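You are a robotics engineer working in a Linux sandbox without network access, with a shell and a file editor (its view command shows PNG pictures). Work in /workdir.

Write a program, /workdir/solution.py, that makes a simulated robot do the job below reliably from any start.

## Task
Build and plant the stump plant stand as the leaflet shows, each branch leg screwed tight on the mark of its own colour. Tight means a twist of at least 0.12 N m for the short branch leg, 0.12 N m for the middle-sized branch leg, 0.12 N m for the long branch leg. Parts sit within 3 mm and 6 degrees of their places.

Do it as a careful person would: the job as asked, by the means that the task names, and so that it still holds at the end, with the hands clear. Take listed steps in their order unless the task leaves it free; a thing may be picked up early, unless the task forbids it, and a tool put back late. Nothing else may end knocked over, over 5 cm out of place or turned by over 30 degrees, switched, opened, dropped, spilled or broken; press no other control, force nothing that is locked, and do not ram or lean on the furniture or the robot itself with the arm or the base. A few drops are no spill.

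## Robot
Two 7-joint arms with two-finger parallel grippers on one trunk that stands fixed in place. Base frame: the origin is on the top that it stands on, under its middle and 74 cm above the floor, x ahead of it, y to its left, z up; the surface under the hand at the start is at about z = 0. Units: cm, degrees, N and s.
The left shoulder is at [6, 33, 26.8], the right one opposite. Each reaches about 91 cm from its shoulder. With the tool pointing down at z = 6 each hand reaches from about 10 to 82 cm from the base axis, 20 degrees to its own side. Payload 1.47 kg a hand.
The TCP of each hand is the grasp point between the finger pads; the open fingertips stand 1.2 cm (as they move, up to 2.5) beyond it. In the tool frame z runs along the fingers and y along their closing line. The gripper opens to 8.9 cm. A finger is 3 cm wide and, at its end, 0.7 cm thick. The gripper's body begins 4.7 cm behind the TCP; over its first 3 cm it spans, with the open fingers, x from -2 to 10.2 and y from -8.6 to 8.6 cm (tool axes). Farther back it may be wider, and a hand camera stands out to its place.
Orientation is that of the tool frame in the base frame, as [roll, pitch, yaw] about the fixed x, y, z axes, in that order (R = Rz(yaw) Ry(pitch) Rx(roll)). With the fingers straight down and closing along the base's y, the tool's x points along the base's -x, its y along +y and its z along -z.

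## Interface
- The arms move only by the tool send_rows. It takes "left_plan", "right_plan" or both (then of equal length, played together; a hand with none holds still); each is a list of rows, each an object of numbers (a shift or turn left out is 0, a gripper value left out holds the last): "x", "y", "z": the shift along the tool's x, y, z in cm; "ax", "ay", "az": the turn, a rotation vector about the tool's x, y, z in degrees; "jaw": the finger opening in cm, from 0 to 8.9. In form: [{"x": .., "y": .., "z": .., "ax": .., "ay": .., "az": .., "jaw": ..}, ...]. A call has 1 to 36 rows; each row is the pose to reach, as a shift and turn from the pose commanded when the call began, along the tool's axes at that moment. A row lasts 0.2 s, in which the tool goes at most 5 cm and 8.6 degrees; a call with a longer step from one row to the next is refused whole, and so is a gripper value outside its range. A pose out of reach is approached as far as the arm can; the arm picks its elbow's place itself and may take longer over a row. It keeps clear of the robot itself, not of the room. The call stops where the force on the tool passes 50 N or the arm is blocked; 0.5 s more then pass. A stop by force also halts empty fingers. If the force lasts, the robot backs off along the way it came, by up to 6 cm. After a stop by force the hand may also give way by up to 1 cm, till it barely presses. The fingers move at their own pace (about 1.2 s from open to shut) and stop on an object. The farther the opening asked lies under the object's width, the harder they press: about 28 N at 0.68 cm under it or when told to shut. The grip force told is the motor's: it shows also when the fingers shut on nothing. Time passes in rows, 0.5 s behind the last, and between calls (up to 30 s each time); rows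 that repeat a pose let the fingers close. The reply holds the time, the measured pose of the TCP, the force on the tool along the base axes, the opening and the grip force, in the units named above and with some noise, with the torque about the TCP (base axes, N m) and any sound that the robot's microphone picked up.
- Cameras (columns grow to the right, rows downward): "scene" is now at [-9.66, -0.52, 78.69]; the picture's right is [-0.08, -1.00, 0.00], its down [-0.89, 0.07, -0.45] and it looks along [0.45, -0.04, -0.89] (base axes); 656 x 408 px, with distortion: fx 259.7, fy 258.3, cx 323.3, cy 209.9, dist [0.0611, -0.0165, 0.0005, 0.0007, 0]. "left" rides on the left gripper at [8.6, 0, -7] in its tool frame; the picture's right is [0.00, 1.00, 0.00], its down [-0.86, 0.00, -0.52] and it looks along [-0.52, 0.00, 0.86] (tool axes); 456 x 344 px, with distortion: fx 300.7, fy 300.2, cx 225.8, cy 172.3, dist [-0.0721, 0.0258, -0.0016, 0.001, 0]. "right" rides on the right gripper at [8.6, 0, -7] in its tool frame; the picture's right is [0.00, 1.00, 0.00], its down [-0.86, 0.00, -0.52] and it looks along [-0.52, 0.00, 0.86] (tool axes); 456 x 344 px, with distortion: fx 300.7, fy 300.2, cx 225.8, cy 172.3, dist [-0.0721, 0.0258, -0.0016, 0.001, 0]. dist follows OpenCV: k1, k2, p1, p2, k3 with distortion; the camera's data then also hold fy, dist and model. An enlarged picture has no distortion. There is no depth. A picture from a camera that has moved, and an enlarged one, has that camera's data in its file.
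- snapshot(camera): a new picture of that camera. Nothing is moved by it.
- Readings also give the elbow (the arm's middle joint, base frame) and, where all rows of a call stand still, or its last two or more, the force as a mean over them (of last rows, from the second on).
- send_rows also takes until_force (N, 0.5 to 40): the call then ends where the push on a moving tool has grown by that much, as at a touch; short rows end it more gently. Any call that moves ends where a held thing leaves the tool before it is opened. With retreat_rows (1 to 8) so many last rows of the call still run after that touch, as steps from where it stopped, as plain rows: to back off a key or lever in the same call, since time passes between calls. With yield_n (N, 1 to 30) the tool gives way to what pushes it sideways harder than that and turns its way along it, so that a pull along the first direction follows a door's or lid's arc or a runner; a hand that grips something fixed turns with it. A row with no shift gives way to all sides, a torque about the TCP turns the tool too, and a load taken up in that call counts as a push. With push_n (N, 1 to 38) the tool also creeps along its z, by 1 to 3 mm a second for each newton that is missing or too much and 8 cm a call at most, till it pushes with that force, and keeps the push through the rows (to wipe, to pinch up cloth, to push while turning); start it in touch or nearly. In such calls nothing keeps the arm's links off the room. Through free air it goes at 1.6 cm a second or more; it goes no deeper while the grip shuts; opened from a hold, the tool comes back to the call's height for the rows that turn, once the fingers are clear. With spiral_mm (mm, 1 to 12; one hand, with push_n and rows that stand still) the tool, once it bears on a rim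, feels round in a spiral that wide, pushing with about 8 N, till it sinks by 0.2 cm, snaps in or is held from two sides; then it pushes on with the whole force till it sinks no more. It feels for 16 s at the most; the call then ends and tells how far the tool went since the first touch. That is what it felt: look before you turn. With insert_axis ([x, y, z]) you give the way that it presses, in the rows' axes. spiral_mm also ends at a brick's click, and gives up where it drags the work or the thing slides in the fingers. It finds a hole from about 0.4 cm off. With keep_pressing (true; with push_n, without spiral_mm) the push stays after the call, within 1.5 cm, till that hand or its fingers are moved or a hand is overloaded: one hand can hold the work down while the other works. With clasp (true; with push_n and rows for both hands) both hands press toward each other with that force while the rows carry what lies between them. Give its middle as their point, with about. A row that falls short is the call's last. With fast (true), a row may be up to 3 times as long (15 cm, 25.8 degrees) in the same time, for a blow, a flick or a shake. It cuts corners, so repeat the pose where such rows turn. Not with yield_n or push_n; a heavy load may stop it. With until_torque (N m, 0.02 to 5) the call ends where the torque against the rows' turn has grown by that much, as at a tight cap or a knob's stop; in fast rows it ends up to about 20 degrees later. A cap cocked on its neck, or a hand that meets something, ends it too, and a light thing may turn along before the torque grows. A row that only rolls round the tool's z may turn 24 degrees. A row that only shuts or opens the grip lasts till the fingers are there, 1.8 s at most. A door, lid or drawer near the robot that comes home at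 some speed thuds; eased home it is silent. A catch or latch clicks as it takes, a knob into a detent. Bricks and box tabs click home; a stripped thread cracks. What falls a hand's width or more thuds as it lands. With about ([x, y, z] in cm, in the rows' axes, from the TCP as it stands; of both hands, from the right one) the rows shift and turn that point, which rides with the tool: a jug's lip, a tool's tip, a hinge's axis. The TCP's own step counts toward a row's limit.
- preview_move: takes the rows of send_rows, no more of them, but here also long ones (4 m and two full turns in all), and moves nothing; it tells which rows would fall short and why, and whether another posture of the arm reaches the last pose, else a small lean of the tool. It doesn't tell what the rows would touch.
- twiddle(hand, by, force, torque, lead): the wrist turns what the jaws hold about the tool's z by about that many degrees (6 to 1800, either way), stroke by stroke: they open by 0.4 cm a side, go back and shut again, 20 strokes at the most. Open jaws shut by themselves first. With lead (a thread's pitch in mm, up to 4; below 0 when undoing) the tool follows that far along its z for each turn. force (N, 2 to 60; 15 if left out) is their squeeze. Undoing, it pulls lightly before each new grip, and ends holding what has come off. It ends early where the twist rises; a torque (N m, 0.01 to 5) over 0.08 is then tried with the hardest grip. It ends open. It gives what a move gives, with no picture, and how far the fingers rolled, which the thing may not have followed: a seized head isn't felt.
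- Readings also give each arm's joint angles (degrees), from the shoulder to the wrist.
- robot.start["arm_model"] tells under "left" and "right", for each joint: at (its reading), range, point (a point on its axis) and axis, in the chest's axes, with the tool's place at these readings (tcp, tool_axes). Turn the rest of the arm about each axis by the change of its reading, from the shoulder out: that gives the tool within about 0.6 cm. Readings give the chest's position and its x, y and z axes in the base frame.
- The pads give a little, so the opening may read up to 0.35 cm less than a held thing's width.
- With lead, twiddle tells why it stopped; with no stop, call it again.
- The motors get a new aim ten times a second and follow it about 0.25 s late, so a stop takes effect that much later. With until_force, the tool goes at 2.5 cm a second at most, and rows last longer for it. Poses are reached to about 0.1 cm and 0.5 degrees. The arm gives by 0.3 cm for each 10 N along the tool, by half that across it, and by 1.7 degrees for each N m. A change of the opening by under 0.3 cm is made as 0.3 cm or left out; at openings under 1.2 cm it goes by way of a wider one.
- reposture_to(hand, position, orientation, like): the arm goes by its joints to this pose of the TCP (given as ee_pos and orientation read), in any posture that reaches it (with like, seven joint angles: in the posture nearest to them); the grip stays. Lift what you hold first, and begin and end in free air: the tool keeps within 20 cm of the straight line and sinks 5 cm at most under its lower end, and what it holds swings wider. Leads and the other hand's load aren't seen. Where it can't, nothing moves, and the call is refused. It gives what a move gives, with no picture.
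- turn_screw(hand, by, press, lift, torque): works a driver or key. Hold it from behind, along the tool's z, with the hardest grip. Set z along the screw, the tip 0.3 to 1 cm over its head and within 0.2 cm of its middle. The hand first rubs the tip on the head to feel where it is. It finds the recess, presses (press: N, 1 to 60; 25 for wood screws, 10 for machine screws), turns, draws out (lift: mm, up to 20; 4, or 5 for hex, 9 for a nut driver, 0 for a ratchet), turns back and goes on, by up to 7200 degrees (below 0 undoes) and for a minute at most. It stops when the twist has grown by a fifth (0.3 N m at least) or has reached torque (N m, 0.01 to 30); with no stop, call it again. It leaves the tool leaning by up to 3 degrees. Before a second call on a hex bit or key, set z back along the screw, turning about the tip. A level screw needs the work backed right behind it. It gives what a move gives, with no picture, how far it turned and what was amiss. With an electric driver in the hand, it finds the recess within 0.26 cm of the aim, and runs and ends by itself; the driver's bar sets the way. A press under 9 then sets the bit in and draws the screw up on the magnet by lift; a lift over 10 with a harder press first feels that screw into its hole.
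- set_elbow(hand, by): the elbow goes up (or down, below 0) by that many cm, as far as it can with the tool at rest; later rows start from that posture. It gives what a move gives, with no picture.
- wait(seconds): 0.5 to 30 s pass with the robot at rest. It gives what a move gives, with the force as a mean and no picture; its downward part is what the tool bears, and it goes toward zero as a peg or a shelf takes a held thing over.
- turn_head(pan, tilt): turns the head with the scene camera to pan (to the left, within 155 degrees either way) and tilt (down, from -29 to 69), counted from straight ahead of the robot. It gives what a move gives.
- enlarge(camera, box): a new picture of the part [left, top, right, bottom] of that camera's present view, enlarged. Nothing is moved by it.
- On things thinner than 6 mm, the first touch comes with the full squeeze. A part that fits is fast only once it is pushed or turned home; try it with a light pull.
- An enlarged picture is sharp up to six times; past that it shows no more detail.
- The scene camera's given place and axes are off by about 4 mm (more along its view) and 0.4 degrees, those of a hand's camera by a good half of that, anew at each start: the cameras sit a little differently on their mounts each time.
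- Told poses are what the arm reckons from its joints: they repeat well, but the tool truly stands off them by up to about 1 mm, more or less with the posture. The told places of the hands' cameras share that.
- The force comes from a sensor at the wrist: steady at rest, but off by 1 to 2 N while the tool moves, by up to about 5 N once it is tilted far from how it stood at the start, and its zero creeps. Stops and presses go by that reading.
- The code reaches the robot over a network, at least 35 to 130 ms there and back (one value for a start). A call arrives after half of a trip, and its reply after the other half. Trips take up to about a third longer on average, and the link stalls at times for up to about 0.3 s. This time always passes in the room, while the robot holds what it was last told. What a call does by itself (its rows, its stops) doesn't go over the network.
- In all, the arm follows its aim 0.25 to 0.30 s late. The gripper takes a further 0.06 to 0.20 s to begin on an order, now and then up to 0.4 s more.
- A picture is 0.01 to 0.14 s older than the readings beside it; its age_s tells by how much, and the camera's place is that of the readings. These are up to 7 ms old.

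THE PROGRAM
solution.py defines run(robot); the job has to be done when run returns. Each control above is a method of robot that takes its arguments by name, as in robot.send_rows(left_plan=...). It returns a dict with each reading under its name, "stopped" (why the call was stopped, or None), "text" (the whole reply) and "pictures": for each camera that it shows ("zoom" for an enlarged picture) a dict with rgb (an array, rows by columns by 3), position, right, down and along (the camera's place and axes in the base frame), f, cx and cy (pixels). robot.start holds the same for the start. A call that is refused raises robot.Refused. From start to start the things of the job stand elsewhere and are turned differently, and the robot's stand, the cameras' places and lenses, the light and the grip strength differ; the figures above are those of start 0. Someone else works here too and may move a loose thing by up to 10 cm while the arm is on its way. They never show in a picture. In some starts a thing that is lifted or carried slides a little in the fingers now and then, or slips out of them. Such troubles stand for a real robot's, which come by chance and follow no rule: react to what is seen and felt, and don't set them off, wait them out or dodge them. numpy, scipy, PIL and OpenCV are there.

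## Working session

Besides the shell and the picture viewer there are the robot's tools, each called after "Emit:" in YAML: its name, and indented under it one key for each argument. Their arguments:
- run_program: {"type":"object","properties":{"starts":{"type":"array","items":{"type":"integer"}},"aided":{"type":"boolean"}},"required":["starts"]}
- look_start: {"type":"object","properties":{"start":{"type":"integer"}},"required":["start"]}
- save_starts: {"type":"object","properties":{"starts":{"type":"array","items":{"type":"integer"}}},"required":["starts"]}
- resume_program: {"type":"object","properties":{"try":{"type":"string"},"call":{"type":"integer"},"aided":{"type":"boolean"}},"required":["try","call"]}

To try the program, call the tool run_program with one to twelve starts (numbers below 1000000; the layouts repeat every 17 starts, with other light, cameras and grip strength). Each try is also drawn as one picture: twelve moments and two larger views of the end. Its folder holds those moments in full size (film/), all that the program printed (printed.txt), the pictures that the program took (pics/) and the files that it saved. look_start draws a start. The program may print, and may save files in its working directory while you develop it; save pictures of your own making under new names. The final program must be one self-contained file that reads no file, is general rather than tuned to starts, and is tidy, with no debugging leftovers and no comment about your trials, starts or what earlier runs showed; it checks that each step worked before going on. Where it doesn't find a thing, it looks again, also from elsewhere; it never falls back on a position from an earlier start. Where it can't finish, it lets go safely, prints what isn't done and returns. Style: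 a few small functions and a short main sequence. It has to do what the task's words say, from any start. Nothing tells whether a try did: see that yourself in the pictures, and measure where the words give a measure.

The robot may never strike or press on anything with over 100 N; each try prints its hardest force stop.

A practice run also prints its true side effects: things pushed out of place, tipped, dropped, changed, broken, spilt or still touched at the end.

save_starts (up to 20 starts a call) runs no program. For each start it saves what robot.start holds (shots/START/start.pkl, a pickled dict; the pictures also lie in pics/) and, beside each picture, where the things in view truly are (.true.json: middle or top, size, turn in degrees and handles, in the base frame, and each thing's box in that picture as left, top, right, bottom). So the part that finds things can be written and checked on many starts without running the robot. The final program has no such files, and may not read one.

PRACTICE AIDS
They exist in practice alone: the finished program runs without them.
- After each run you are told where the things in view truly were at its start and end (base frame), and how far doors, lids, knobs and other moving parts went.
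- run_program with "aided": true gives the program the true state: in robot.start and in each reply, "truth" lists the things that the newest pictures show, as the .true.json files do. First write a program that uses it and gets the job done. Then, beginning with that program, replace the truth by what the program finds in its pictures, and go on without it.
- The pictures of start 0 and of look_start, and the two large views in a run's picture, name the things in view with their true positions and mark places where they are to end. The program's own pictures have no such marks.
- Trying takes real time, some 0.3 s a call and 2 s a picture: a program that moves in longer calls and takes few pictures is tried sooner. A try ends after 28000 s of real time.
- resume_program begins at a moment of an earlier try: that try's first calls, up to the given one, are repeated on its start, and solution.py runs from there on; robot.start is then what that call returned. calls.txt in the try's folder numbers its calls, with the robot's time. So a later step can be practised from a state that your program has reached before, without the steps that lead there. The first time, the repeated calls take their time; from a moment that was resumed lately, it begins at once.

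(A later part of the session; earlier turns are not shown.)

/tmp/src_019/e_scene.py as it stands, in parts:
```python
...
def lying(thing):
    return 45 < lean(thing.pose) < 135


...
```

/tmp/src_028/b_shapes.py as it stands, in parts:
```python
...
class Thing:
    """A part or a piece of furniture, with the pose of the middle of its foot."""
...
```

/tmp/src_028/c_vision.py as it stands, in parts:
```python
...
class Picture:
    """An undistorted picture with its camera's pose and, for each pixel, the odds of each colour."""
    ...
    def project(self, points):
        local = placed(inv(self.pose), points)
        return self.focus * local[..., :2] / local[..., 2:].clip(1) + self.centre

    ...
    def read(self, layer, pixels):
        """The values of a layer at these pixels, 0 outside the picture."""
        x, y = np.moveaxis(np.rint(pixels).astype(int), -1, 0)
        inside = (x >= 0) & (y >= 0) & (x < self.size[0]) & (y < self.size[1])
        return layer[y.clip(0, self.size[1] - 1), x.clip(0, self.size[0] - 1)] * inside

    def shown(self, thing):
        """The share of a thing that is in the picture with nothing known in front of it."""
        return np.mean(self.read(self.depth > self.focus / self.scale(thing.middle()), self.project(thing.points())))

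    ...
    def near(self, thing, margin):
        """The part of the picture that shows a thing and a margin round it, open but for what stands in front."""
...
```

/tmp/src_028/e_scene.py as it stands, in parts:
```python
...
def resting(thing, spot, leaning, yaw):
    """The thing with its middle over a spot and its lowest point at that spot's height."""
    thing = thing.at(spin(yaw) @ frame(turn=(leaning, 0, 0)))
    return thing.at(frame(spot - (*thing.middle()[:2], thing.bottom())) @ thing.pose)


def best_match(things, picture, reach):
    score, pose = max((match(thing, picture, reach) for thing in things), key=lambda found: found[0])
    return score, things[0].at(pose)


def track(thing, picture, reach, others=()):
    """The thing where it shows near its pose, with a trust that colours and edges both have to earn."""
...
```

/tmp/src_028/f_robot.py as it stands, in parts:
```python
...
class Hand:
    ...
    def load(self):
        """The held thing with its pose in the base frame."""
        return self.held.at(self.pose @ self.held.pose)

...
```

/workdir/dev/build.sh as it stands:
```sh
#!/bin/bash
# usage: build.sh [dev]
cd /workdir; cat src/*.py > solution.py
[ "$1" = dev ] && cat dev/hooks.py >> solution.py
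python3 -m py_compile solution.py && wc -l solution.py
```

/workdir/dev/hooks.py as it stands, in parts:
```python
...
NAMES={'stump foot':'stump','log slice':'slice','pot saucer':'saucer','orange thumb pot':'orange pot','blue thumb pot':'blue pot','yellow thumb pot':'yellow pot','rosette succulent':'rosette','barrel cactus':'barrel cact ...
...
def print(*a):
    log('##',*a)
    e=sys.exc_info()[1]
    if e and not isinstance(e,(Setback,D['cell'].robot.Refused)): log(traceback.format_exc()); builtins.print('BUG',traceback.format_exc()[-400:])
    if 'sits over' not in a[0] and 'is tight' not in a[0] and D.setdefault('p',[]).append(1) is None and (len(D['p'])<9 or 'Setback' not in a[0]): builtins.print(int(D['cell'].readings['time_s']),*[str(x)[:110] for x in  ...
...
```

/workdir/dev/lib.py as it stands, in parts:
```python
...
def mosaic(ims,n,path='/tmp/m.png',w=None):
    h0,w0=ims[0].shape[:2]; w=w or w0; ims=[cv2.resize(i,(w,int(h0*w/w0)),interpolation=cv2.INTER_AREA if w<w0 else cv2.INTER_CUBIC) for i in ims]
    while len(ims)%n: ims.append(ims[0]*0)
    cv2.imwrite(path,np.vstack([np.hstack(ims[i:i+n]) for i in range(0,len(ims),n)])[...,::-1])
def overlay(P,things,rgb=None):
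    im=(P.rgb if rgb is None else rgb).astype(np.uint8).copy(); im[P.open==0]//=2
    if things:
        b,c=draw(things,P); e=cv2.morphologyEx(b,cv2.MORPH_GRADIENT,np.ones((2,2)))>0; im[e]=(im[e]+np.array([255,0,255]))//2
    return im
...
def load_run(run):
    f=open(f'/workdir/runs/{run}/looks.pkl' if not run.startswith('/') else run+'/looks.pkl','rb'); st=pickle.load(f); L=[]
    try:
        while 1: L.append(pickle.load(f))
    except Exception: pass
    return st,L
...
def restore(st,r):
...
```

```bash
cd /workdir && cat src/a_head.py src/b_shapes.py; cat dev/lib.py dev/hooks.py dev/chaos.py dev/at.py dev/f.sh
```

```text
"""Builds and plants the stump plant stand.

Lengths are in cm and angles in degrees; a pose is a 4x4 matrix in the base frame.
"""
import contextlib
import copy
import functools
import itertools
from collections import namedtuple

import cv2
import numpy as np
from scipy.optimize import minimize
from scipy.spatial.transform import Rotation

inv = np.linalg.inv
norm = np.linalg.norm


class Setback(Exception):
    """A step did not work and has to be taken again."""


class Changed(Setback):
    """A harmless setback after which the scene is still known."""


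# ---------------------------------------------------------------- poses

def frame(position=(0, 0, 0), turn=(0, 0, 0)):
    """The pose with this position and rotation vector."""
    pose = np.eye(4)
    pose[:3, :3] = Rotation.from_rotvec(turn, degrees=True).as_matrix()
    pose[:3, 3] = position
    return pose


def twist(pose):
    """The position and rotation vector of a pose, as six numbers."""
    return np.r_[pose[:3, 3], Rotation.from_matrix(pose[:3, :3]).as_rotvec(degrees=True)]


def spin(angle):
    return frame(turn=(0, 0, angle))


def lifted(pose, by):
    return frame((0, 0, by)) @ pose


def placed(pose, points):
    return np.asarray(points) @ pose[:3, :3].T + pose[:3, 3]


def heading(vector):
    return np.degrees(np.arctan2(vector[1], vector[0]))


def lean(pose):
    """The angle between a pose's z axis and the vertical."""
    return np.degrees(np.arccos(np.clip(pose[2, 2], -1, 1)))


def apart(one, other):
    """The level distance between two poses."""
    return norm(one[:2, 3] - other[:2, 3])


def hand_pose(position, yaw, tilt=0, bank=0):
    """Fingers down with the camera on the side of yaw; a tilt above 0 lowers the camera, a bank one of the fingers."""
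    return frame(position, (0, 0, yaw)) @ frame(turn=(180 + bank, 0, 0)) @ frame(turn=(0, -tilt, 0))


# ---------------------------------------------------------------- the things

SIDES = 32


class Solid:
    """A surface lofted through rings (z, half size, colour up to the next ring), from the foot round to the top."""

    def __init__(self, rings, at=(0, 0), square=False, roll=0):
        angle = np.arange(SIDES) * 2 * np.pi / SIDES
        unit = np.c_[np.cos(angle), np.sin(angle)]
        unit = unit / np.abs(unit).max(1, keepdims=True) if square else unit * 1.003
        coarse = np.array([np.r_[np.broadcast_to(size, 2), z] for z, size, _ in rings], float)
        step = max(0.5, np.ptp(coarse[:, 2]) / 12)
        cuts = np.ceil(np.abs(np.diff(coarse[:, 2])) / step).clip(1).astype(int)
        fine = np.vstack([np.linspace(a, b, n, endpoint=False) for a, b, n in zip(coarse, coarse[1:], cuts)]
                         + [coarse[-1]])
        self.pose = frame((*at, 0), (roll, 0, 0))
        self.band = np.repeat(np.arange(len(cuts)), cuts)
        self.colours = [colour for _, _, colour in rings[:-1]]
        self.points = np.dstack([fine[:, None, :2] * unit, np.tile(fine[:, 2:], SIDES)])
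        rising = np.diff(fine[:, 2]) > 0
        self.floors, self.ceilings = fine[:-1, 2][rising], fine[1:, 2][rising]
        self.halves = np.maximum(fine[:-1, :2], fine[1:, :2])[rising]
        self.corners = self.halves.min(1) * (not square)

    def distance(self, points):
        """How far points in its own frame are from a stack of rounded slabs that encloses it."""
        out = np.abs(points[:, None, :2]) - self.halves + self.corners[:, None]
        side = norm(out.clip(0), axis=2) + out.max(2).clip(None, 0) - self.corners
        over = np.maximum(self.floors - points[:, 2:], points[:, 2:] - self.ceilings)
        return (np.hypot(side.clip(0), over.clip(0)) + np.maximum(side, over).clip(None, 0)).min(1)


def leg_shape(length, colour):
    return [Solid([(0, 0, colour), (0, 1.15, colour), (0.6, 1.15, colour), (0.6, 1.1, 'bark'),
                   (length, 1.1, 'bark'), (length, 0.48, 'yellow'), (length + 0.85, 0.48, 'yellow'),
                   (length + 1.05, 0.3, 'yellow'), (length + 1.05, 0, None)])]


def pot_shape(colour):
    return [Solid([(0, 0, colour), (0, 1.65, colour), (3.05, 2.1, colour), (3.05, 2.4, colour), (4.1, 2.4, colour),
                   (4.1, 2.05, colour), (0.55, 1.4, 'rough'), (0.55, 0, None)])]


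def plant_shape(colour, outline):
    return [Solid([(0, 0, 'black'), (0, 1.3, 'black'), (3.1, 1.83, 'grey')] + [(z, r, colour) for z, r in outline])]


MARKS = {'red': -90, 'yellow': 30, 'blue': 150}
STUDS = {colour: spin(angle) @ frame((5, 0, 5)) for colour, angle in MARKS.items()}
STUMP = [Solid([(0, 8.2, 'rough'), (2, 7.6, 'bark'), (5, 7.15, 'bark'), (5, 6.8, 'wood'), (5, 0, None)])]
STUMP += [Solid([(0, 2, 'rough'), (1.2, 1.9, 'rough'), (3, 0, None)], placed(spin(angle), (8, 0, 0))[:2])
          for angle in range(0, 360, 60)]
STUMP += [Solid([(5.01, 1.4, colour), (5.01, 0.3, 'yellow'), (5.8, 0.3, 'yellow'), (5.8, 0, None)], stud[:2, 3])
          for colour, stud in STUDS.items()]
STRIP_HEIGHT = 1.2
STRIP = [Solid([(0, (8.5, 2.5), 'plank'), (STRIP_HEIGHT, (8.5, 2.5), 'plank'), (STRIP_HEIGHT, 0, None)], square=True)]
STRIP += [Solid([(1.21, 0.27, 'plank'), (2.1, 0.27, 'plank'), (2.1, 0, None)], (x, 0)) for x in (-6, 0, 6)]

SHAPES = {
    'leaflet': [Solid([(0, (21, 0.1), 'grey'), (30.5, (21, 0.1), None)], (0, -9.65), square=True, roll=-30),
                Solid([(0, (21, 9.5), 'rough'), (0.3, (21, 9.5), 'rough'), (0.3, 0, None)], square=True)],
    'wall': [Solid([(0, (20, 150), 'room'), (150, (20, 150), None)], (-20, 0), square=True)],
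    'bench': [Solid([(0, (150, 40), 'room'), (16, (150, 40), 'room'), (16, (150, 25), 'room'), (40, (150, 25), None)],
                    (0, 40), square=True)],
    'post': [Solid([(0, 5.4, 'room'), (5.5, 5.4, 'room'), (9, 4.2, None)]),
             Solid([(8, (9.8, 2.8), 'room'), (12, (9.8, 2.8), None)], (-2.3, 0), square=True)],
    'stump': STUMP,
    'strip': STRIP,
    'slice': [Solid([(0, 0, 'wood'), (0, (3.95, 2.65), 'bark'), (0, (4.2, 2.9), 'bark'), (2, (4.2, 2.9), 'bark'),
                     (2, (3.95, 2.65), 'wood'), (2, 1.85, 'wood'), (1.6, 1.85, 'wood'), (1.6, 0, None)])],
    'saucer': [Solid([(0, 0, 'grey'), (0, 1.7, 'grey'), (0.5, 1.7, 'grey'), (0.5, 2.62, 'grey'),
                      (1.6, 2.62, 'grey'), (1.6, 2.35, 'grey'), (0.55, 2.35, 'grey'), (0.55, 0, None)])],
    'orange pot': pot_shape('red'),
    'blue pot': pot_shape('blue'),
    'yellow pot': pot_shape('yellow'),
    'rosette': plant_shape('purple', [(3.1, 0.7), (4.3, 1.6), (5.8, 0.6), (5.8, 0)]),
    'barrel cactus': plant_shape('green', [(3.1, 1.0), (3.9, 1.55), (4.7, 1.7), (5.5, 1.5), (6.2, 0.8), (6.4, 0)]),
    'column cactus': plant_shape('teal', [(3.1, 1.15), (7.1, 1.15), (7.7, 0.8), (8, 0)]),
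    'long leg': leg_shape(8.25, 'blue'),
    'middle leg': leg_shape(5.65, 'yellow'),
    'short leg': leg_shape(3.05, 'red'),
}


class Thing:
    """A part or a piece of furniture, with the pose of the middle of its foot."""

    def __init__(self, kind, pose, solids=None):
        self.kind, self.pose, self.solids = kind, pose, list(solids or SHAPES[kind])
        self.height, self.face = self.solids[0].points[..., 2].max(), self.solids[0].points[-1, 0, 2]
        self.trust, self.error, self.setbacks = 0, np.inf, 0

    def at(self, pose):
        return Thing(self.kind, pose, self.solids)

    def lofts(self):
        return [placed(self.pose @ solid.pose, solid.points) for solid in self.solids]

    def points(self):
        return np.vstack(self.lofts()).reshape(-1, 3)

    def middle(self):
        return placed(self.pose, (0, 0, self.height / 2))

    def bottom(self):
        return self.points()[:, 2].min()

    def floor(self):
        """The height at which something would stand on or in it."""
        return self.pose[2, 3] + self.face

    def beside(self, spots):
        """How far spots are to the side of that floor."""
        return self.solids[0].distance(placed(inv(self.pose), spots) * (1, 1, 0) + (0, 0, self.face))

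    def radius(self):
        return norm(self.points() - self.middle(), axis=1).max()

    def shell(self):
        """Points on its surface, as a set of balls."""
        return np.pad(self.points()[::3], ((0, 0), (0, 1)))

    def turned(self, turn):
        """A copy that is turned about its middle."""
        return self.at(frame(self.middle(), turn) @ frame(-self.middle()) @ self.pose)

    def follow(self, seen):
        """Take over a newly seen pose, unless it only confirms one that was seen better."""
        if seen.error < 1.4 * self.error or norm(seen.middle() - self.middle()) > 1.5 * seen.error:
            self.pose, self.trust, self.error = seen.pose, seen.trust, seen.error

    def join(self, other):
        for solid in map(copy.copy, other.solids):
            solid.pose = inv(self.pose) @ other.pose @ solid.pose
            self.solids.append(solid)


def gaps(balls, things):
    """For each set of balls (x, y, z, radius), its least distance from the things, counted up to 4 cm."""
    flat = balls.reshape(-1, 4)
    gap = np.full(len(flat), 4.0)
    for thing in things:
        points = thing.points()
        reach = flat[:, 3:] + 4
        near = np.flatnonzero(((flat[:, :3] > points.min(0) - reach) & (flat[:, :3] < points.max(0) + reach)).all(1))
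        for solid in thing.solids if len(near) else ():
            distance = solid.distance(placed(inv(thing.pose @ solid.pose), flat[near, :3]))
            gap[near] = np.minimum(gap[near], distance - flat[near, 3])
    return gap.reshape(balls.shape[:-1]).min(-1)

import pickle,sys,time,glob,os
for _n in sorted(glob.glob('/workdir/src/*.py')): exec(compile(open(_n).read(),_n,'exec'))
np.set_printoptions(suppress=True,linewidth=160)
_s=open('/workdir/dev/train0.py').read(); exec(_s[_s.index('NAMES='):_s.index('if __name__')])
def mosaic(ims,n,path='/tmp/m.png',w=None):
    h0,w0=ims[0].shape[:2]; w=w or w0; ims=[cv2.resize(i,(w,int(h0*w/w0)),interpolation=cv2.INTER_AREA if w<w0 else cv2.INTER_CUBIC) for i in ims]
    while len(ims)%n: ims.append(ims[0]*0)
    cv2.imwrite(path,np.vstack([np.hstack(ims[i:i+n]) for i in range(0,len(ims),n)])[...,::-1])
def overlay(P,things,rgb=None):
    im=(P.rgb if rgb is None else rgb).astype(np.uint8).copy(); im[P.open==0]//=2
    if things:
        b,c=draw(things,P); e=cv2.morphologyEx(b,cv2.MORPH_GRADIENT,np.ones((2,2)))>0; im[e]=(im[e]+np.array([255,0,255]))//2
    return im
def prep(st,p,r,ref=None,mount=np.eye(4)):
    P=Picture(p,mount)
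    for side in('left','right'): P.hide(Arm(st,side).balls(np.array([r[side+'_joint angles']]),8.9)[0]+(0,0,0,1))
    P.hide(POLE_BALLS)
    for so in SHAPES['post']: P.open[P.area(Thing('post',np.eye(4),[so]).points())]=0
    if ref is None:
        g=np.mgrid[10:46:1,-25:26:1].reshape(2,-1).T; px=P.project(np.c_[g,0*g[:,0]]); ok=P.read(P.open,px)>0; px=px[ok].astype(int); ref=np.median(P.rgb[px[:,1],px[:,0]],0)
    P.sort_colours(ref); return P,ref
PAL={'table':(90,130,100),'grey':(255,255,255),'wood':(230,180,110),'bark':(100,60,30),'black':(0,0,0),'yellow':(255,255,0),'red':(255,0,0),'blue':(0,80,255),'purple':(170,60,220),'teal':(0,200,200),'green':(0,230,0)}
def paint(P):
    im=sum(P.odds[k][...,None]*np.array(v) for k,v in PAL.items()); return (im+(1-sum(P.odds[k] for k in PAL))[...,None]*np.array([255,0,255])).astype(np.uint8)
def load_run(run):
    f=open(f'/workdir/runs/{run}/looks.pkl' if not run.startswith('/') else run+'/looks.pkl','rb'); st=pickle.load(f); L=[]
    try:
        while 1: L.append(pickle.load(f))
    except Exception: pass
    return st,L
class Stub:
    class Refused(Exception): pass
def restore(st,r):
    R=Stub(); R.start=st; c=Cell(R); c.readings.update(r['readings']); s=c.scene
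    s.furniture=[Thing(k,p) for k,p in r['furniture']]; s.table,s.half=r['table']
    for k,p,t in r['loose']: s.loose.append(Thing(k,p)); s.loose[-1].trust=t
    if r['stump'] is not None: s.stump=Thing('stump',r['stump'])
    s.mounted={a:Thing(*b) for a,b in r['mounted'].items()}
    for h,x in zip(c.hands,r['held']):
        h.held=x and Thing(*x); h.parked=h.pose[2,3]>90
        if h.side==r['camera']: h.mount=r['mount']
    if r['ref'] is not None: c.table_colours[r['camera']]=r['ref']
    d=dict(r['data'],rgb=cv2.imdecode(r['data']['rgb'],1))
    return c,c.develop(r['camera'],d,r['mount']),d


# ==== dev hooks
import sys, time, pickle, traceback, builtins, os
np.set_printoptions(suppress=True, linewidth=200)
NAMES={'stump foot':'stump','log slice':'slice','pot saucer':'saucer','orange thumb pot':'orange pot','blue thumb pot':'blue pot','yellow thumb pot':'yellow pot','rosette succulent':'rosette','barrel cactus':'barrel cactus','column cactus':'column cactus','short branch leg':'short leg','middle-sized branch leg':'middle leg','long branch leg':'long leg','plant stand leaflet':'leaflet','peg strip':'strip'}
D={'cell':None,'n':0,'t0':time.time(),'depth':0,'looks':[]}
def log(*a):
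    c=D['cell']; D['f'].write('%6.1f %s%s\n'%(c.readings['time_s'] if c else 0,' '*D['depth'],' '.join(str(np.round(x,2).tolist()) if isinstance(x,(np.ndarray,float)) else str(x) for x in a)))
def print(*a):
    log('##',*a)
    e=sys.exc_info()[1]
    if e and not isinstance(e,(Setback,D['cell'].robot.Refused)): log(traceback.format_exc()); builtins.print('BUG',traceback.format_exc()[-400:])
    if 'sits over' not in a[0] and 'is tight' not in a[0] and D.setdefault('p',[]).append(1) is None and (len(D['p'])<9 or 'Setback' not in a[0]): builtins.print(int(D['cell'].readings['time_s']),*[str(x)[:110] for x in a])
def versus(thing):
    c=[t for t in D['cell'].readings.get('truth') or [] if NAMES.get(t['name'])==thing.kind]
    if not c: return ''
    t=min(c,key=lambda t:norm(np.array(t['centre'])-thing.middle())); d=thing.middle()-t['centre']
    if thing.kind=='stump': d[2]=0
    yaw=heading(thing.pose[:,2 if 45<lean(thing.pose)<135 else 0])
    return 'err %s lean %.0f/%s'%(d.round(2).tolist(),lean(thing.pose),t['tilt'])+(' dyaw %.1f'%((yaw-t['yaw']+90)%180-90) if aslant(thing) or thing.kind in YAWS else '')
def wrap(owner,name,before=None,after=None):
    f=getattr(owner,name) if owner else globals()[name]
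    def g(*a,**k):
        if before: log(name,*before(*a,**k))
        D['depth']+=1
        try: r=f(*a,**k)
        finally: D['depth']-=1
        if after: log(name,'->',*after(r,*a,**k))
        return r
    if owner: setattr(owner,name,g)
    else: globals()[name]=g
_init=Cell.__init__
def _i(self,robot): _init(self,robot); D['cell']=self
Cell.__init__=_i
_call=Cell.call
def _c(self,control,**k):
    D['n']+=1
    try: r=_call(self,control,**k)
    except self.robot.Refused as e: log('REFUSED',control,str(e)[:150]); raise
    s=r.get('stopped')
    if s and 'asked' not in s: log('STOP call',D['n'],control,s[:160])
    for l in r['text'].split('\n'):
        if 'sound' in l.lower() or 'heard' in l.lower(): log('SOUND',l[:100])
    for h in ('left','right'):
        F=np.array(r.get(h+'_ft_force',[0,0,0]))
        if norm(F)>9 and r[h+'_ee_pos'][2]<70: log('FORCE call',D['n'],control,h,F,np.array(r[h+'_ft_torque']))
    return r
Cell.call=_c
_dev=Cell.develop
def _d(self,camera,data,mount=np.eye(4),**kw):
    p=_dev(self,camera,data,mount,**kw); k=len(D['looks'])
    rec={'k':k,'call':D['n'],'camera':camera,'data':dict(data,rgb=cv2.imencode('.jpg',data['rgb'],[1,95,cv2.IMWRITE_JPEG_SAMPLING_FACTOR,cv2.IMWRITE_JPEG_SAMPLING_FACTOR_444])[1]),'mount':mount,'readings':{a:b for a,b in self.readings.items() if a not in('pictures','text')},
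         'loose':[(t.kind,t.pose.copy(),t.trust) for t in self.scene.loose],'stump':self.scene.stump and self.scene.stump.pose.copy(),'mounted':{a:(b.kind,b.pose) for a,b in self.scene.mounted.items()},
         'furniture':[(t.kind,t.pose) for t in self.scene.furniture],'table':(self.scene.table,self.scene.half),'held':[h.held and (h.held.kind,h.held.pose.copy()) for h in self.hands],'by':sys._getframe(3 if sys._getframe(2).f_code.co_name=='view' else 2).f_code.co_name,'ref':self.table_colours.get(camera)}
    D['looks'].append(k); pickle.dump(rec,D['lf']); D['lf'].flush(); log('look',k,camera,'call',D['n']); return p
Cell.develop=_d
def brief(t): return '%s %.2f %s%s%s'%(t.kind.replace(' cactus',''),t.trust,str(t.middle()[:2].round().astype(int).tolist()).replace(' ',''),' L%.0f'%lean(t.pose) if lean(t.pose)>5 else '',' z%.1f'%t.points()[:,2].min() if abs(t.points()[:,2].min())>.3 else '')
def inv_(cell): return [' | '.join(map(brief,cell.scene.loose)),'missing',[k for k in STOCK if cell.scene.missing(k)]]
wrap(None,'survey',None,lambda r,c:inv_(c))
wrap(None,'peer',None,lambda r,c:inv_(c)[1:])
wrap(None,'calibrate',lambda h:[h.side],lambda r,h:[twist(h.mount),versus(h.scene.stump)])
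wrap(None,'locate_stand',None,lambda r,s,*a,**k:[r,twist(s.stump.pose)[[0,1,5]],versus(s.stump)])
wrap(Scene,'scrutinise',None,lambda r,s,t,p:[brief(r),versus(r)]+(['hole',float(hole_shade(r,p))] if t.kind=='slice' else []))
wrap(None,'propped',None,lambda r,t,p,o:[brief(t),'=>',brief(r)])
_ad=Scene.admit
def _a(s,t,p):
    r=_ad(s,t,p)
    if r and len(D['looks'])>4: log('admit',brief(t),versus(t))
    return r
Scene.admit=_a
wrap(Scene,'lose',lambda s,t:[brief(t),sys._getframe(2).f_code.co_name])
wrap(None,'pick_up',lambda t,p:[brief(t),p.hand.side,'cost %.1f tilt %.0f w %.1f'%(p.cost,heading(-p.poses[-1][2,2::-2]),p.width)],lambda r,t,p:['w',p.hand.width])
_cl=check_load
def check_load(h,p):
    a=h.seeming.at(h.seeming.pose); b=sight_load(h,p,a); v=versus(h.load()); _cl(h,p); ch=twist(h.seeming.pose@inv(a.pose))
    log('load moved',b.middle()-a.middle(),twist(b.pose@inv(a.pose))[4:],'w',h.width,v,*(['ADOPT',ch[[2,5]],versus(h.load())] if norm(ch)>.01 else []))
wrap(None,'close_on',None,lambda r,h,t:['seeming',h.seeming.middle()-h.held.middle(),twist(h.seeming.pose@inv(h.held.pose))[4:],versus(h.load())])
wrap(None,'touch_down',None,lambda r,h,w,a:[r,'off',h.pose[:2,3]-w[:2,3],h.reading('ft_force')])
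wrap(None,'sink',None,lambda r,h,w,l:[r,h.pose[:3,3]-w[:3,3],h.reading('ft_force')])
wrap(None,'release',None,lambda r,h:[brief(r),'tilt %.0f'%heading(-h.pose[2,2::-2])])
wrap(None,'mount',lambda h,m,l:[h.side,m,l])
wrap(None,'shove',lambda c,t,k:[brief(t)])
wrap(None,'inspect',lambda *a:[])
_cs=sits
def sits(s,p,m,l,goal,leeway=0):
    r=_cs(s,p,m,l,goal,leeway); goal=lifted(goal,.4*(m not in s.tight)); seen=s.part(m,l).at(goal); o=[s.stand(but=(m,l)),*s.loose]
    if l<s.top(m): seen.pose,seen.trust,_=fit(seen,o,[p],(.3,.3,0,0,0,6*(l==1)),reach=.7)
    else: seen=track(seen,p,.8,o)
    log('seat' if l==s.top(m) else 'under',m,l,r,'trust',float(seen.trust),twist(inv(goal)@seen.pose)[[0,1,5]],versus(seen)); return r
wrap(Scene,'unmount',lambda s,p,m:[m,s.top(m)])
_sw=Hand.swing
def _s(h,g,c=2):
    r=_sw(h,g,c)
    if not r or c<2: log('swing',h.side,r,c,g.round(),h.joints.round())
    return r
Hand.swing=_s
wrap(None,'tighten',lambda c,m:[m])
wrap(None,'wrist_room',None,lambda r,*a:[r])
wrap(None,'twist_felt',None,lambda r,h:[float(r),'q7',float(h.joints[6]),h.reading('ft_force')])
_rt=Hand.route
def _r(h,g):
    try: r=_rt(h,g)
    except Setback:
        log('NOROUTE',h.side,h.joints.round(),g.round(),h.arm.poses(g[None])[0][:3,3],h.clearance(np.array([h.joints,g]),h.width,h.scene.things()),h.clearance(np.linspace(h.joints,g,12),h.width,h.scene.things())); raise
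    log('route',h.side,len(r)-2,'vias',g.round()); return r
Hand.route=_r
_run=run
def run(robot):
    D['f']=open('log.txt','w',buffering=1); D['lf']=open('looks.pkl','wb'); pickle.dump({k:v for k,v in robot.start.items()},D['lf'])
    try: _run(robot)
    except Exception:
        log(traceback.format_exc()); builtins.print(traceback.format_exc()[-600:])
    builtins.print('real %.0f cpu %.0f'%(time.time()-D['t0'],time.process_time()))
wrap(Scene,'follow_leaflet',None,lambda r,s,p:[twist(s.furniture[1].pose)[[0,1,5]]])

# ==== chaos drill
TODO=[]
def jobs(scene):
    if not D.get('init'):
        D['init']=1; D['rng']=rng=np.random.default_rng(int(abs(sum(D['cell'].robot.start['left_joint angles']))*10))
        pick=[(m,l) for l in (1,2,3,4) for m in rng.permutation(list(COLUMNS))[:2 if l!=4 else 3]]+[(rng.choice(list(COLUMNS)),0)]
        for k in rng.permutation(len(pick)): TODO.extend([(str(pick[k][0]),pick[k][1],0),(str(pick[k][0]),pick[k][1],1)])
    return [t[:2] for t in TODO] if D['cell'].readings['time_s']<1500 else []
def advance(cell):
    for hand in cell.hands:
        if not hand.calibrated: calibrate(hand)
    m,l,phase=TODO[0]; kind=COLUMNS[m][l]; rng=D['rng']
    D['fails']=D.get('fails',0)+1
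    if D['fails']>7: log('## GIVEUP',kind); builtins.print('GIVEUP',kind); D['fails']=0; TODO.pop(0); TODO[:]=[t for t in TODO if COLUMNS[t[0]][t[1]]!=kind]; return
    holding=[h for h in cell.hands if h.held]
    hand=holding[0] if holding else fetch(cell,kind,seat_of(m,l))
    TODO.pop(0); cell.tries=0; D['fails']=0
    hand.look(); v=versus(hand.load()); log('## GOT',kind,phase,'after %.0f'%(cell.readings['time_s']-D.get('td',0)) if phase else '',v)
    if phase: set_down(hand,cell.hands); return
    mode=rng.random()
    if mode<.25:
        plan=plan_placing(hand,hand.held,spins(kind,cell.scene.stump.pose@seat_of(m,l if l<2 else 1)))
        if plan: hand.travel(plan)
    else:
        a=rng.uniform(0,360); goal=lifted(hand.pose,rng.uniform(2,8)); goal=frame(goal[:3,3],placed(spin(a),(rng.uniform(5,28),0,0)))@frame(-goal[:3,3])@goal
        j,ok=hand.arm.postures(goal[None],hand.joints[None])
        if ok[0] and hand.clearance(j,hand.width,cell.scene.things())[0]>1: hand.move(goal)
    thing=hand.load(); hand.held=None; hand.grip(OPEN); cell.scene.lose(thing); D['td']=cell.readings['time_s']
    log('## DROP',kind,thing.middle())
    withdraw(cell); survey(cell)
    log('## LIES',[(t['centre'],t['tilt']) for t in cell.readings.get('truth') or [] if NAMES.get(t['name'])==kind])
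exec(open('/workdir/dev/lib.py').read())
# at.py mode RUN:time ... ; shows the last look at or before each time
ims=[]; cache={}
for a in sys.argv[2:]:
    run,t=a.split(':')
    if run not in cache: cache={run:load_run(run if '_' in run or '/' in run else sorted(glob.glob('/workdir/runs/*_start'+run))[-1].split('/')[-1])}
    st,L=cache[run]; r=[r for r in L if r['readings']['time_s']<=float(t)+.06][-1]
    c,P,d=restore(st,r); th=c.scene.things()+[h.held.at(h.pose@h.held.pose) for h in c.hands if h.held]
    th=[t for t in th if placed(inv(P.pose),t.middle())[2]>3]
    for m in sys.argv[1]:
        im={'r':lambda:d['rgb'].copy(),'o':lambda:overlay(P,th,d['rgb']),'p':lambda:paint(P)}[m](); im=cv2.resize(im,(456,344),interpolation=cv2.INTER_AREA) if len(sys.argv)>3 else im
        cv2.putText(im,'%s k%d %s'%(a,r['k'],r['by']),(3,12),0,.45,(255,255,0)); ims.append(im)
mosaic(ims,min(len(ims),3))
#!/bin/bash
# usage: f.sh RUN from to [width] [extra grep -v]
grep -v "route\|look \|twist_felt\|wrist_room\|FORCE.*\[-\?[67]\.[0-9]*, \|inspect$\|${5:-zzzz}" /workdir/runs/$1/log.txt | awk -v a=$2 -v b=$3 '$1>=a && $1<=b' | sed 's/ -> / /; s/, /,/g; s/  */ /g' | cut -c1-${4:-125}
```

```bash
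cd /workdir && dev/build.sh && dev/f.sh 028_start8 80 420 150
```

```text
1898 solution.py
 83.5 close_on seeming [-0.26,0.03,0.45] [-1.31,-0.0] err [-0.07,0.03,0.02] lean 0/0
 84.8 pick_up w 3.81
 84.8 ## GOT rosette 0 err [-0.02,-0.06,0.01] lean 0/0
 87.4 SOUND heard: thud
 87.4 lose rosette 0.00 [40,-11] L15 z12.8 advance
 87.4 ## DROP rosette [39.69,-10.76,15.93]
 94.5 follow_leaflet [39.84,-33.2,-178.25]
 94.5 locate_stand True [39.47,3.58,-175.73] err [1.37,-0.12,0.0] lean 0/0 dyaw 0.3
 94.5 lose barrel 0.67 [32,-12] review
 94.5 admit blue pot 0.92 [20,-4] err [1.12,-0.15,-0.05] lean 0/0
 94.5 admit barrel 0.46 [27,-13] L85 err [0.98,-0.29,0.04] lean 85/96 dyaw 88.0
 94.5 survey strip 0.68 [55,-18] | slice 0.79 [58,4] | slice 0.75 [73,-23] | slice 0.70 [75,2] | orange pot 0.90 [18,15] | blue pot 0.56 [18,-4] | yel
 94.5 ## LIES [([42.6,-16.5,1.8],80)]
 107.2 peer missing ['rosette']
 118.1 peer missing ['rosette']
 121.7 peer missing ['rosette']
 131.8 peer missing ['rosette']
 136.9 peer missing ['rosette']
 146.3 peer missing ['rosette']
 153.1 peer missing ['rosette']
 159.9 peer missing ['rosette']
 167.5 peer missing ['rosette']
 170.9 peer missing ['rosette']
 176.2 peer missing ['rosette']
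 181.6 peer missing ['rosette']
 185.3 peer missing ['rosette']
 188.3 peer missing ['rosette']
 196.5 peer missing ['rosette']
 200.9 peer missing ['rosette']
 209.3 peer missing ['rosette']
 214.9 admit rosette 0.32 [43,-16] L85 err [-0.04,0.14,0.01] lean 85/80 dyaw 49.6
 214.9 peer missing []
 214.9 pick_up rosette 0.32 [43,-16] L85 right cost 12.4 tilt -33 w 5.2
 235.9 scrutinise rosette 0.27 [42,-17] L85 err [-0.12,-0.18,0.01] lean 85/80 dyaw 50.2
 235.9 lose rosette 0.27 [42,-17] L85 examine
 240.2 peer missing ['rosette']
 246.0 peer missing ['rosette']
 251.3 peer missing ['rosette']
 256.4 admit rosette 0.35 [43,-17] L85 err [-0.02,-0.02,0.01] lean 85/80 dyaw 47.1
 256.4 peer missing []
 256.4 pick_up rosette 0.35 [43,-17] L85 right cost 12.5 tilt -33 w 5.2
 274.6 scrutinise rosette 0.29 [43,-17] L85 err [-0.01,-0.12,0.01] lean 85/80 dyaw 51.9
 274.6 lose rosette 0.29 [43,-17] L85 examine
 279.1 peer missing ['rosette']
 285.2 admit rosette 0.31 [43,-16] L85 err [-0.0,0.14,0.01] lean 85/80 dyaw 50.6
 285.2 peer missing []
 289.7 lose rosette 0.31 [43,-16] L85 review
 289.7 admit rosette 0.31 [43,-16] L85 err [-0.03,0.06,0.01] lean 85/80 dyaw 50.9
 289.7 peer missing []
 294.2 lose rosette 0.31 [43,-16] L85 review
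 294.2 peer missing ['rosette']
 298.8 peer missing ['rosette']
 303.8 peer missing ['rosette']
 309.5 admit rosette 0.32 [43,-16] L85 err [-0.09,0.18,0.01] lean 85/80 dyaw 50.2
 309.5 peer missing []
 309.5 pick_up rosette 0.32 [43,-16] L85 right cost 12.3 tilt -33 w 5.2
 324.9 scrutinise rosette 0.28 [43,-17] L85 err [-0.04,-0.1,0.01] lean 85/80 dyaw 51.0
 324.9 lose rosette 0.28 [43,-17] L85 examine
 328.2 peer missing ['rosette']
 334.2 peer missing ['rosette']
 337.4 admit rosette 0.48 [17,-4] L85 err [-25.62,12.83,0.01] lean 85/80 dyaw -20.7
 337.4 peer missing []
 337.4 pick_up rosette 0.48 [17,-4] L85 right cost 10.6 tilt 20 w 5.2
 357.5 propped rosette 0.01 [18,-2] => rosette 0.02 [19,-4] L33 z0.7
 357.5 scrutinise rosette 0.01 [18,-2] err [-24.18,14.1,1.1] lean 0/80
 357.5 lose rosette 0.01 [18,-2] examine
 360.5 peer missing ['rosette']
 366.4 peer missing ['rosette']
 372.5 peer missing ['rosette']
 377.4 peer missing ['rosette']
 389.0 peer missing ['rosette']
 402.7 admit rosette 0.49 [44,-19] L85 err [1.29,-2.49,0.01] lean 85/80 dyaw -53.6
 402.7 peer missing []
 402.7 pick_up rosette 0.49 [44,-19] L85 right cost 8.4 tilt 20 w 5.2
 419.5 propped rosette 0.13 [43,-19] L85 => rosette 0.16 [42,-17] L62
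 419.5 scrutinise rosette 0.13 [43,-19] L85 err [0.59,-2.04,0.01] lean 85/80 dyaw -55.9
 419.5 lose rosette 0.13 [43,-19] L85 examine
```

```bash
cd /workdir && python3 dev/at.py rop 028_start8:235.9 028_start8:214.9 028_start8:94.5 028_start8:419.5
```

```text
(no output)
```

View /tmp/m.png

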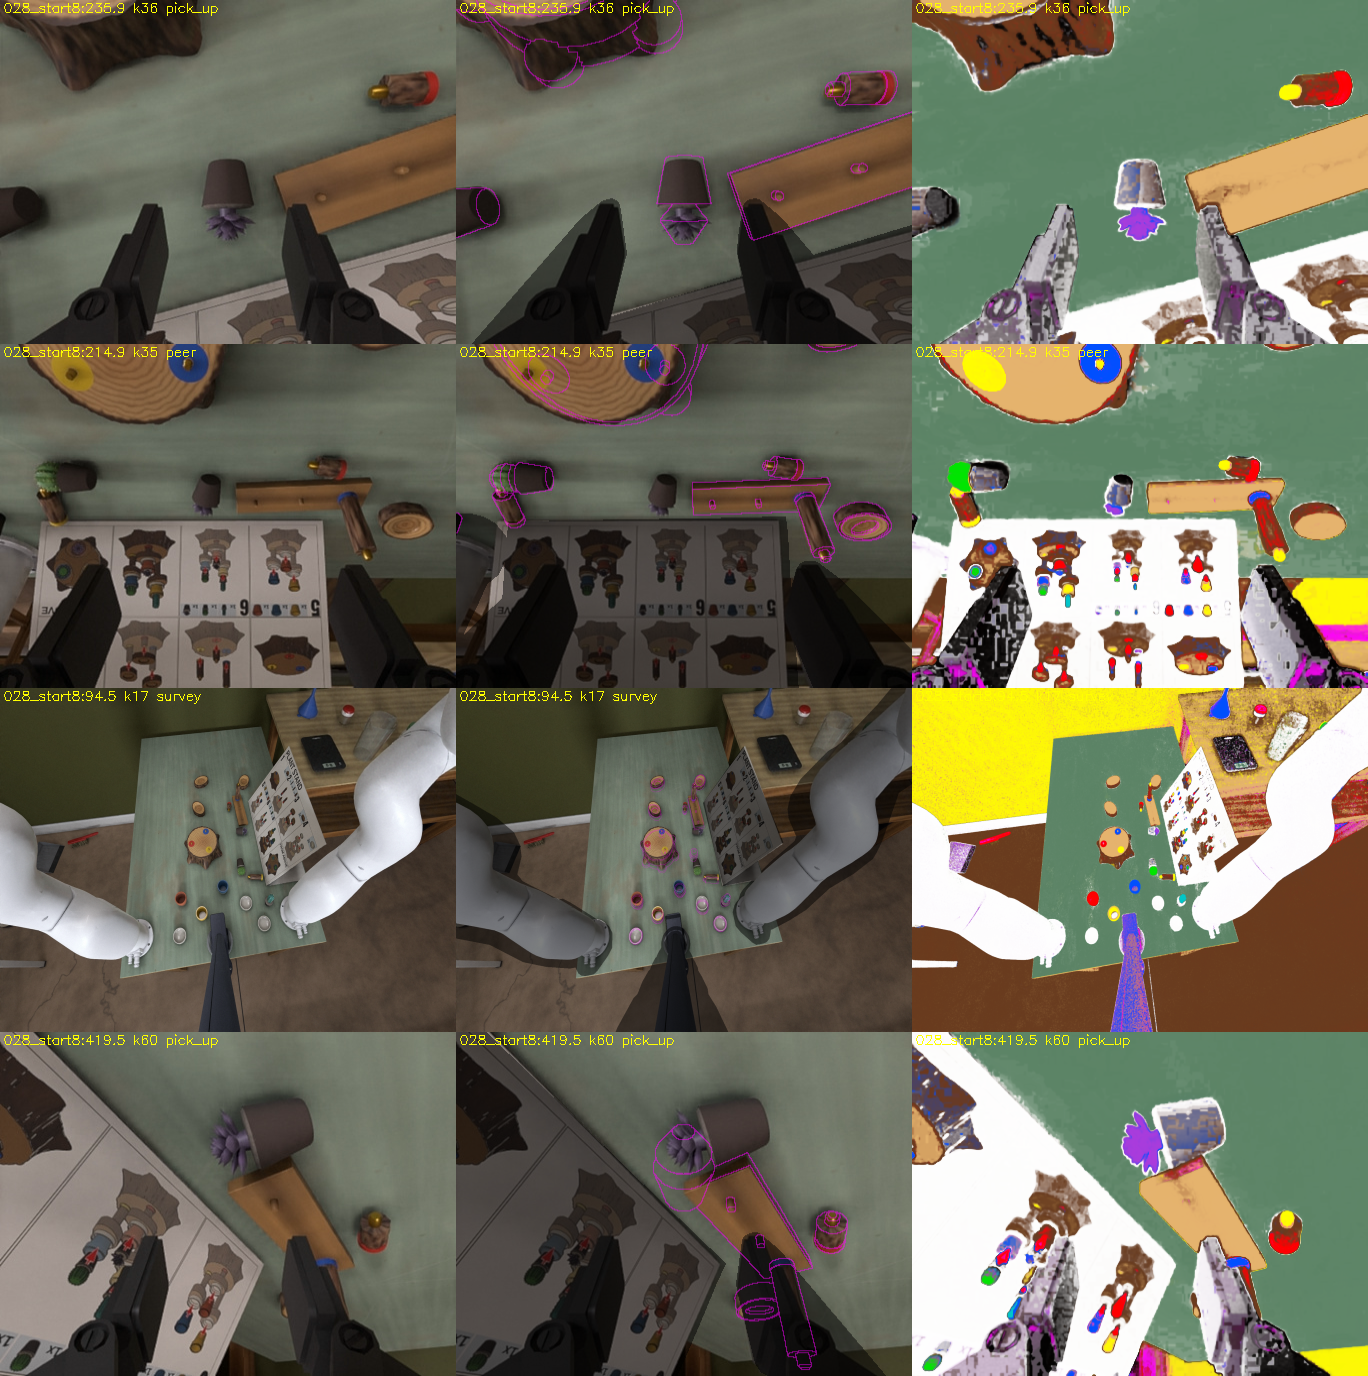

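```bash
cd /workdir && cat > /tmp/t50.py <<'E'
exec(open('/workdir/dev/lib.py').read())
out=[]
for run in sorted(glob.glob('/workdir/runs/028_start*')):
    st,L=load_run(run); last={}
    for r in L:
        for t in r['readings'].get('truth') or []:
            k=NAMES.get(t['name'])
            if k in('rosette','barrel cactus','column cactus') and t['tilt']>30 and -1<t['centre'][2]<9 and not any(r['held']):
                key=(k,tuple(np.round(t['centre'],0)))
                P=Picture(dict(r['data'],rgb=np.zeros((2,2,3),np.uint8)))
                px=P.project(np.array(t['centre'],float)); H,W=(344,456) if r['camera']!='scene' else (1224,1968)
                if 30<px[0]<W-30 and 30<px[1]<H-30 and (r['camera']!='scene' or r['by']=='survey'):
                    last.setdefault(key,[]).append((r['k'],t))
    for key,v in last.items():
        print(run[-8:],key,len(v),v[0][1]['tilt'],v[0][1]['centre'],v[0][1]['yaw'])
        idx=np.unique(np.linspace(0,len(v)-1,min(len(v),6)).astype(int))
        for i in idx: out.append((run,v[i][0],key[0],v[i][1],L[v[i][0]],st))
pickle.dump([(a,b,c,d,e,{k:v for k,v in f.items()}) for a,b,c,d,e,f in out],open('/tmp/lying.pkl','wb'))
print(len(out))
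E
python3 /tmp/t50.py; ls -la /tmp/lying.pkl
```

```text
8_start0 ('rosette', (np.float64(24.0), np.float64(-43.0), np.float64(2.0))) 6 80 [24.0, -43.4, 1.8] 144.0
8_start0 ('column cactus', (np.float64(53.0), np.float64(-39.0), np.float64(2.0))) 10 100 [53.0, -38.8, 1.7] -98.0
8_start0 ('barrel cactus', (np.float64(49.0), np.float64(-42.0), np.float64(2.0))) 4 96 [48.7, -42.0, 1.8] -39.0
8_start0 ('barrel cactus', (np.float64(41.0), np.float64(-48.0), np.float64(2.0))) 3 95 [41.3, -47.8, 1.8] -106.0
8_start1 ('barrel cactus', (np.float64(49.0), np.float64(-38.0), np.float64(2.0))) 5 99 [48.8, -37.5, 1.8] -161.0
8_start1 ('barrel cactus', (np.float64(49.0), np.float64(-40.0), np.float64(2.0))) 4 80 [49.1, -39.8, 1.8] -171.0
8_start1 ('barrel cactus', (np.float64(41.0), np.float64(-35.0), np.float64(2.0))) 6 99 [40.8, -35.1, 1.8] 36.0
8_start1 ('barrel cactus', (np.float64(40.0), np.float64(-36.0), np.float64(2.0))) 10 96 [40.4, -36.3, 1.8] 43.0
8_start1 ('column cactus', (np.float64(44.0), np.float64(-14.0), np.float64(2.0))) 37 80 [44.5, -14.4, 2.0] -145.0
8_start1 ('column cactus', (np.float64(45.0), np.float64(-13.0), np.float64(2.0))) 9 80 [44.6, -12.8, 1.9] -178.0
8_start1 ('column cactus', (np.float64(48.0), np.float64(-12.0), np.float64(2.0))) 3 100 [48.5, -12.4, 1.7] 37.0
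_start11 ('barrel cactus', (np.float64(31.0), np.float64(-53.0), np.float64(2.0))) 4 80 [30.6, -53.2, 1.8] 76.0
_start11 ('rosette', (np.float64(25.0), np.float64(-16.0), np.float64(8.0))) 109 179 [25.0, -15.6, 7.9] -142.0
_start13 ('column cactus', (np.float64(30.0), np.float64(-4.0), np.float64(2.0))) 5 80 [29.9, -4.0, 2.0] -119.0
_start13 ('rosette', (np.float64(55.0), np.float64(-31.0), np.float64(2.0))) 45 80 [55.4, -31.1, 1.8] 24.0
8_start2 ('rosette', (np.float64(14.0), np.float64(-53.0), np.float64(2.0))) 44 80 [13.7, -52.7, 1.8] -109.0
8_start4 ('column cactus', (np.float64(67.0), np.float64(18.0), np.float64(2.0))) 3 100 [67.0, 18.4, 1.7] 165.0
8_start4 ('barrel cactus', (np.float64(74.0), np.float64(33.0), np.float64(2.0))) 167 80 [74.2, 32.9, 1.8] -5.0
8_start6 ('barrel cactus', (np.float64(46.0), np.float64(-42.0), np.float64(2.0))) 18 99 [46.4, -41.5, 1.8] 85.0
8_start6 ('barrel cactus', (np.float64(44.0), np.float64(-30.0), np.float64(2.0))) 14 99 [44.1, -30.1, 1.8] -154.0
8_start6 ('barrel cactus', (np.float64(46.0), np.float64(-33.0), np.float64(2.0))) 8 99 [45.5, -32.7, 1.8] -155.0
8_start6 ('rosette', (np.float64(42.0), np.float64(-45.0), np.float64(2.0))) 91 80 [41.6, -44.6, 1.8] 155.0
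8_start8 ('rosette', (np.float64(43.0), np.float64(-16.0), np.float64(2.0))) 246 80 [42.6, -16.5, 1.8] 25.0
8_start8 ('barrel cactus', (np.float64(26.0), np.float64(-13.0), np.float64(2.0))) 210 96 [26.1, -12.9, 1.8] -90.0
8_start8 ('rosette', (np.float64(53.0), np.float64(22.0), np.float64(2.0))) 6 80 [52.6, 22.0, 1.7] 44.0
8_start9 ('rosette', (np.float64(49.0), np.float64(-33.0), np.float64(2.0))) 97 80 [48.9, -33.1, 1.8] 41.0
139
-rw-r--r-- 1 agent agent 32831063 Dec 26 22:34 /tmp/lying.pkl
```

```bash
cd /workdir && cat > /tmp/t51.py <<'E'
exec(open('/workdir/dev/lib.py').read())
S=pickle.load(open('/tmp/lying.pkl','rb')); out=[]; ims=[]
for run,k,kind,t,r,st in S:
    c,P,d=restore(st,r)
    m=Thing(kind,np.eye(4)); best=None
    if t['tilt']>170: continue
    ref=c.table_colours.get(r['camera'])
    if ref is None: continue
    cands=[resting(m,np.array([*t['centre'][:2],0.]),t['tilt'],y) for y in range(0,360,15)]
    if P.shown(cands[0])<.6: continue
    sc,th=best_match(cands,P,1.5 if r['camera']=='scene' else .4); th=track(th,P,.4)
    part=P.near(th,1.5); part.rgb=part.rgb.copy(); part.depth=part.depth.copy(); part.odds={a:b.copy() for a,b in part.odds.items()}
    out.append((run[-7:],k,kind,t,th.pose,part,ref,r['camera']))
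    im=cv2.resize(overlay(part,[th]),(114,114)); cv2.putText(im,'%d %.2f'%(len(out)-1,th.trust),(2,10),0,.38,(255,255,0)); ims.append(im)
for o in out: o[5].__class__=type('X',(),{}) if 0 else o[5].__class__
pickle.dump([(*o[:5],o[5].__dict__,*o[6:]) for o in out],open('/tmp/lying2.pkl','wb'))
mosaic(ims,12)
E
python3 /tmp/t51.py
```

```text
(no output)
```

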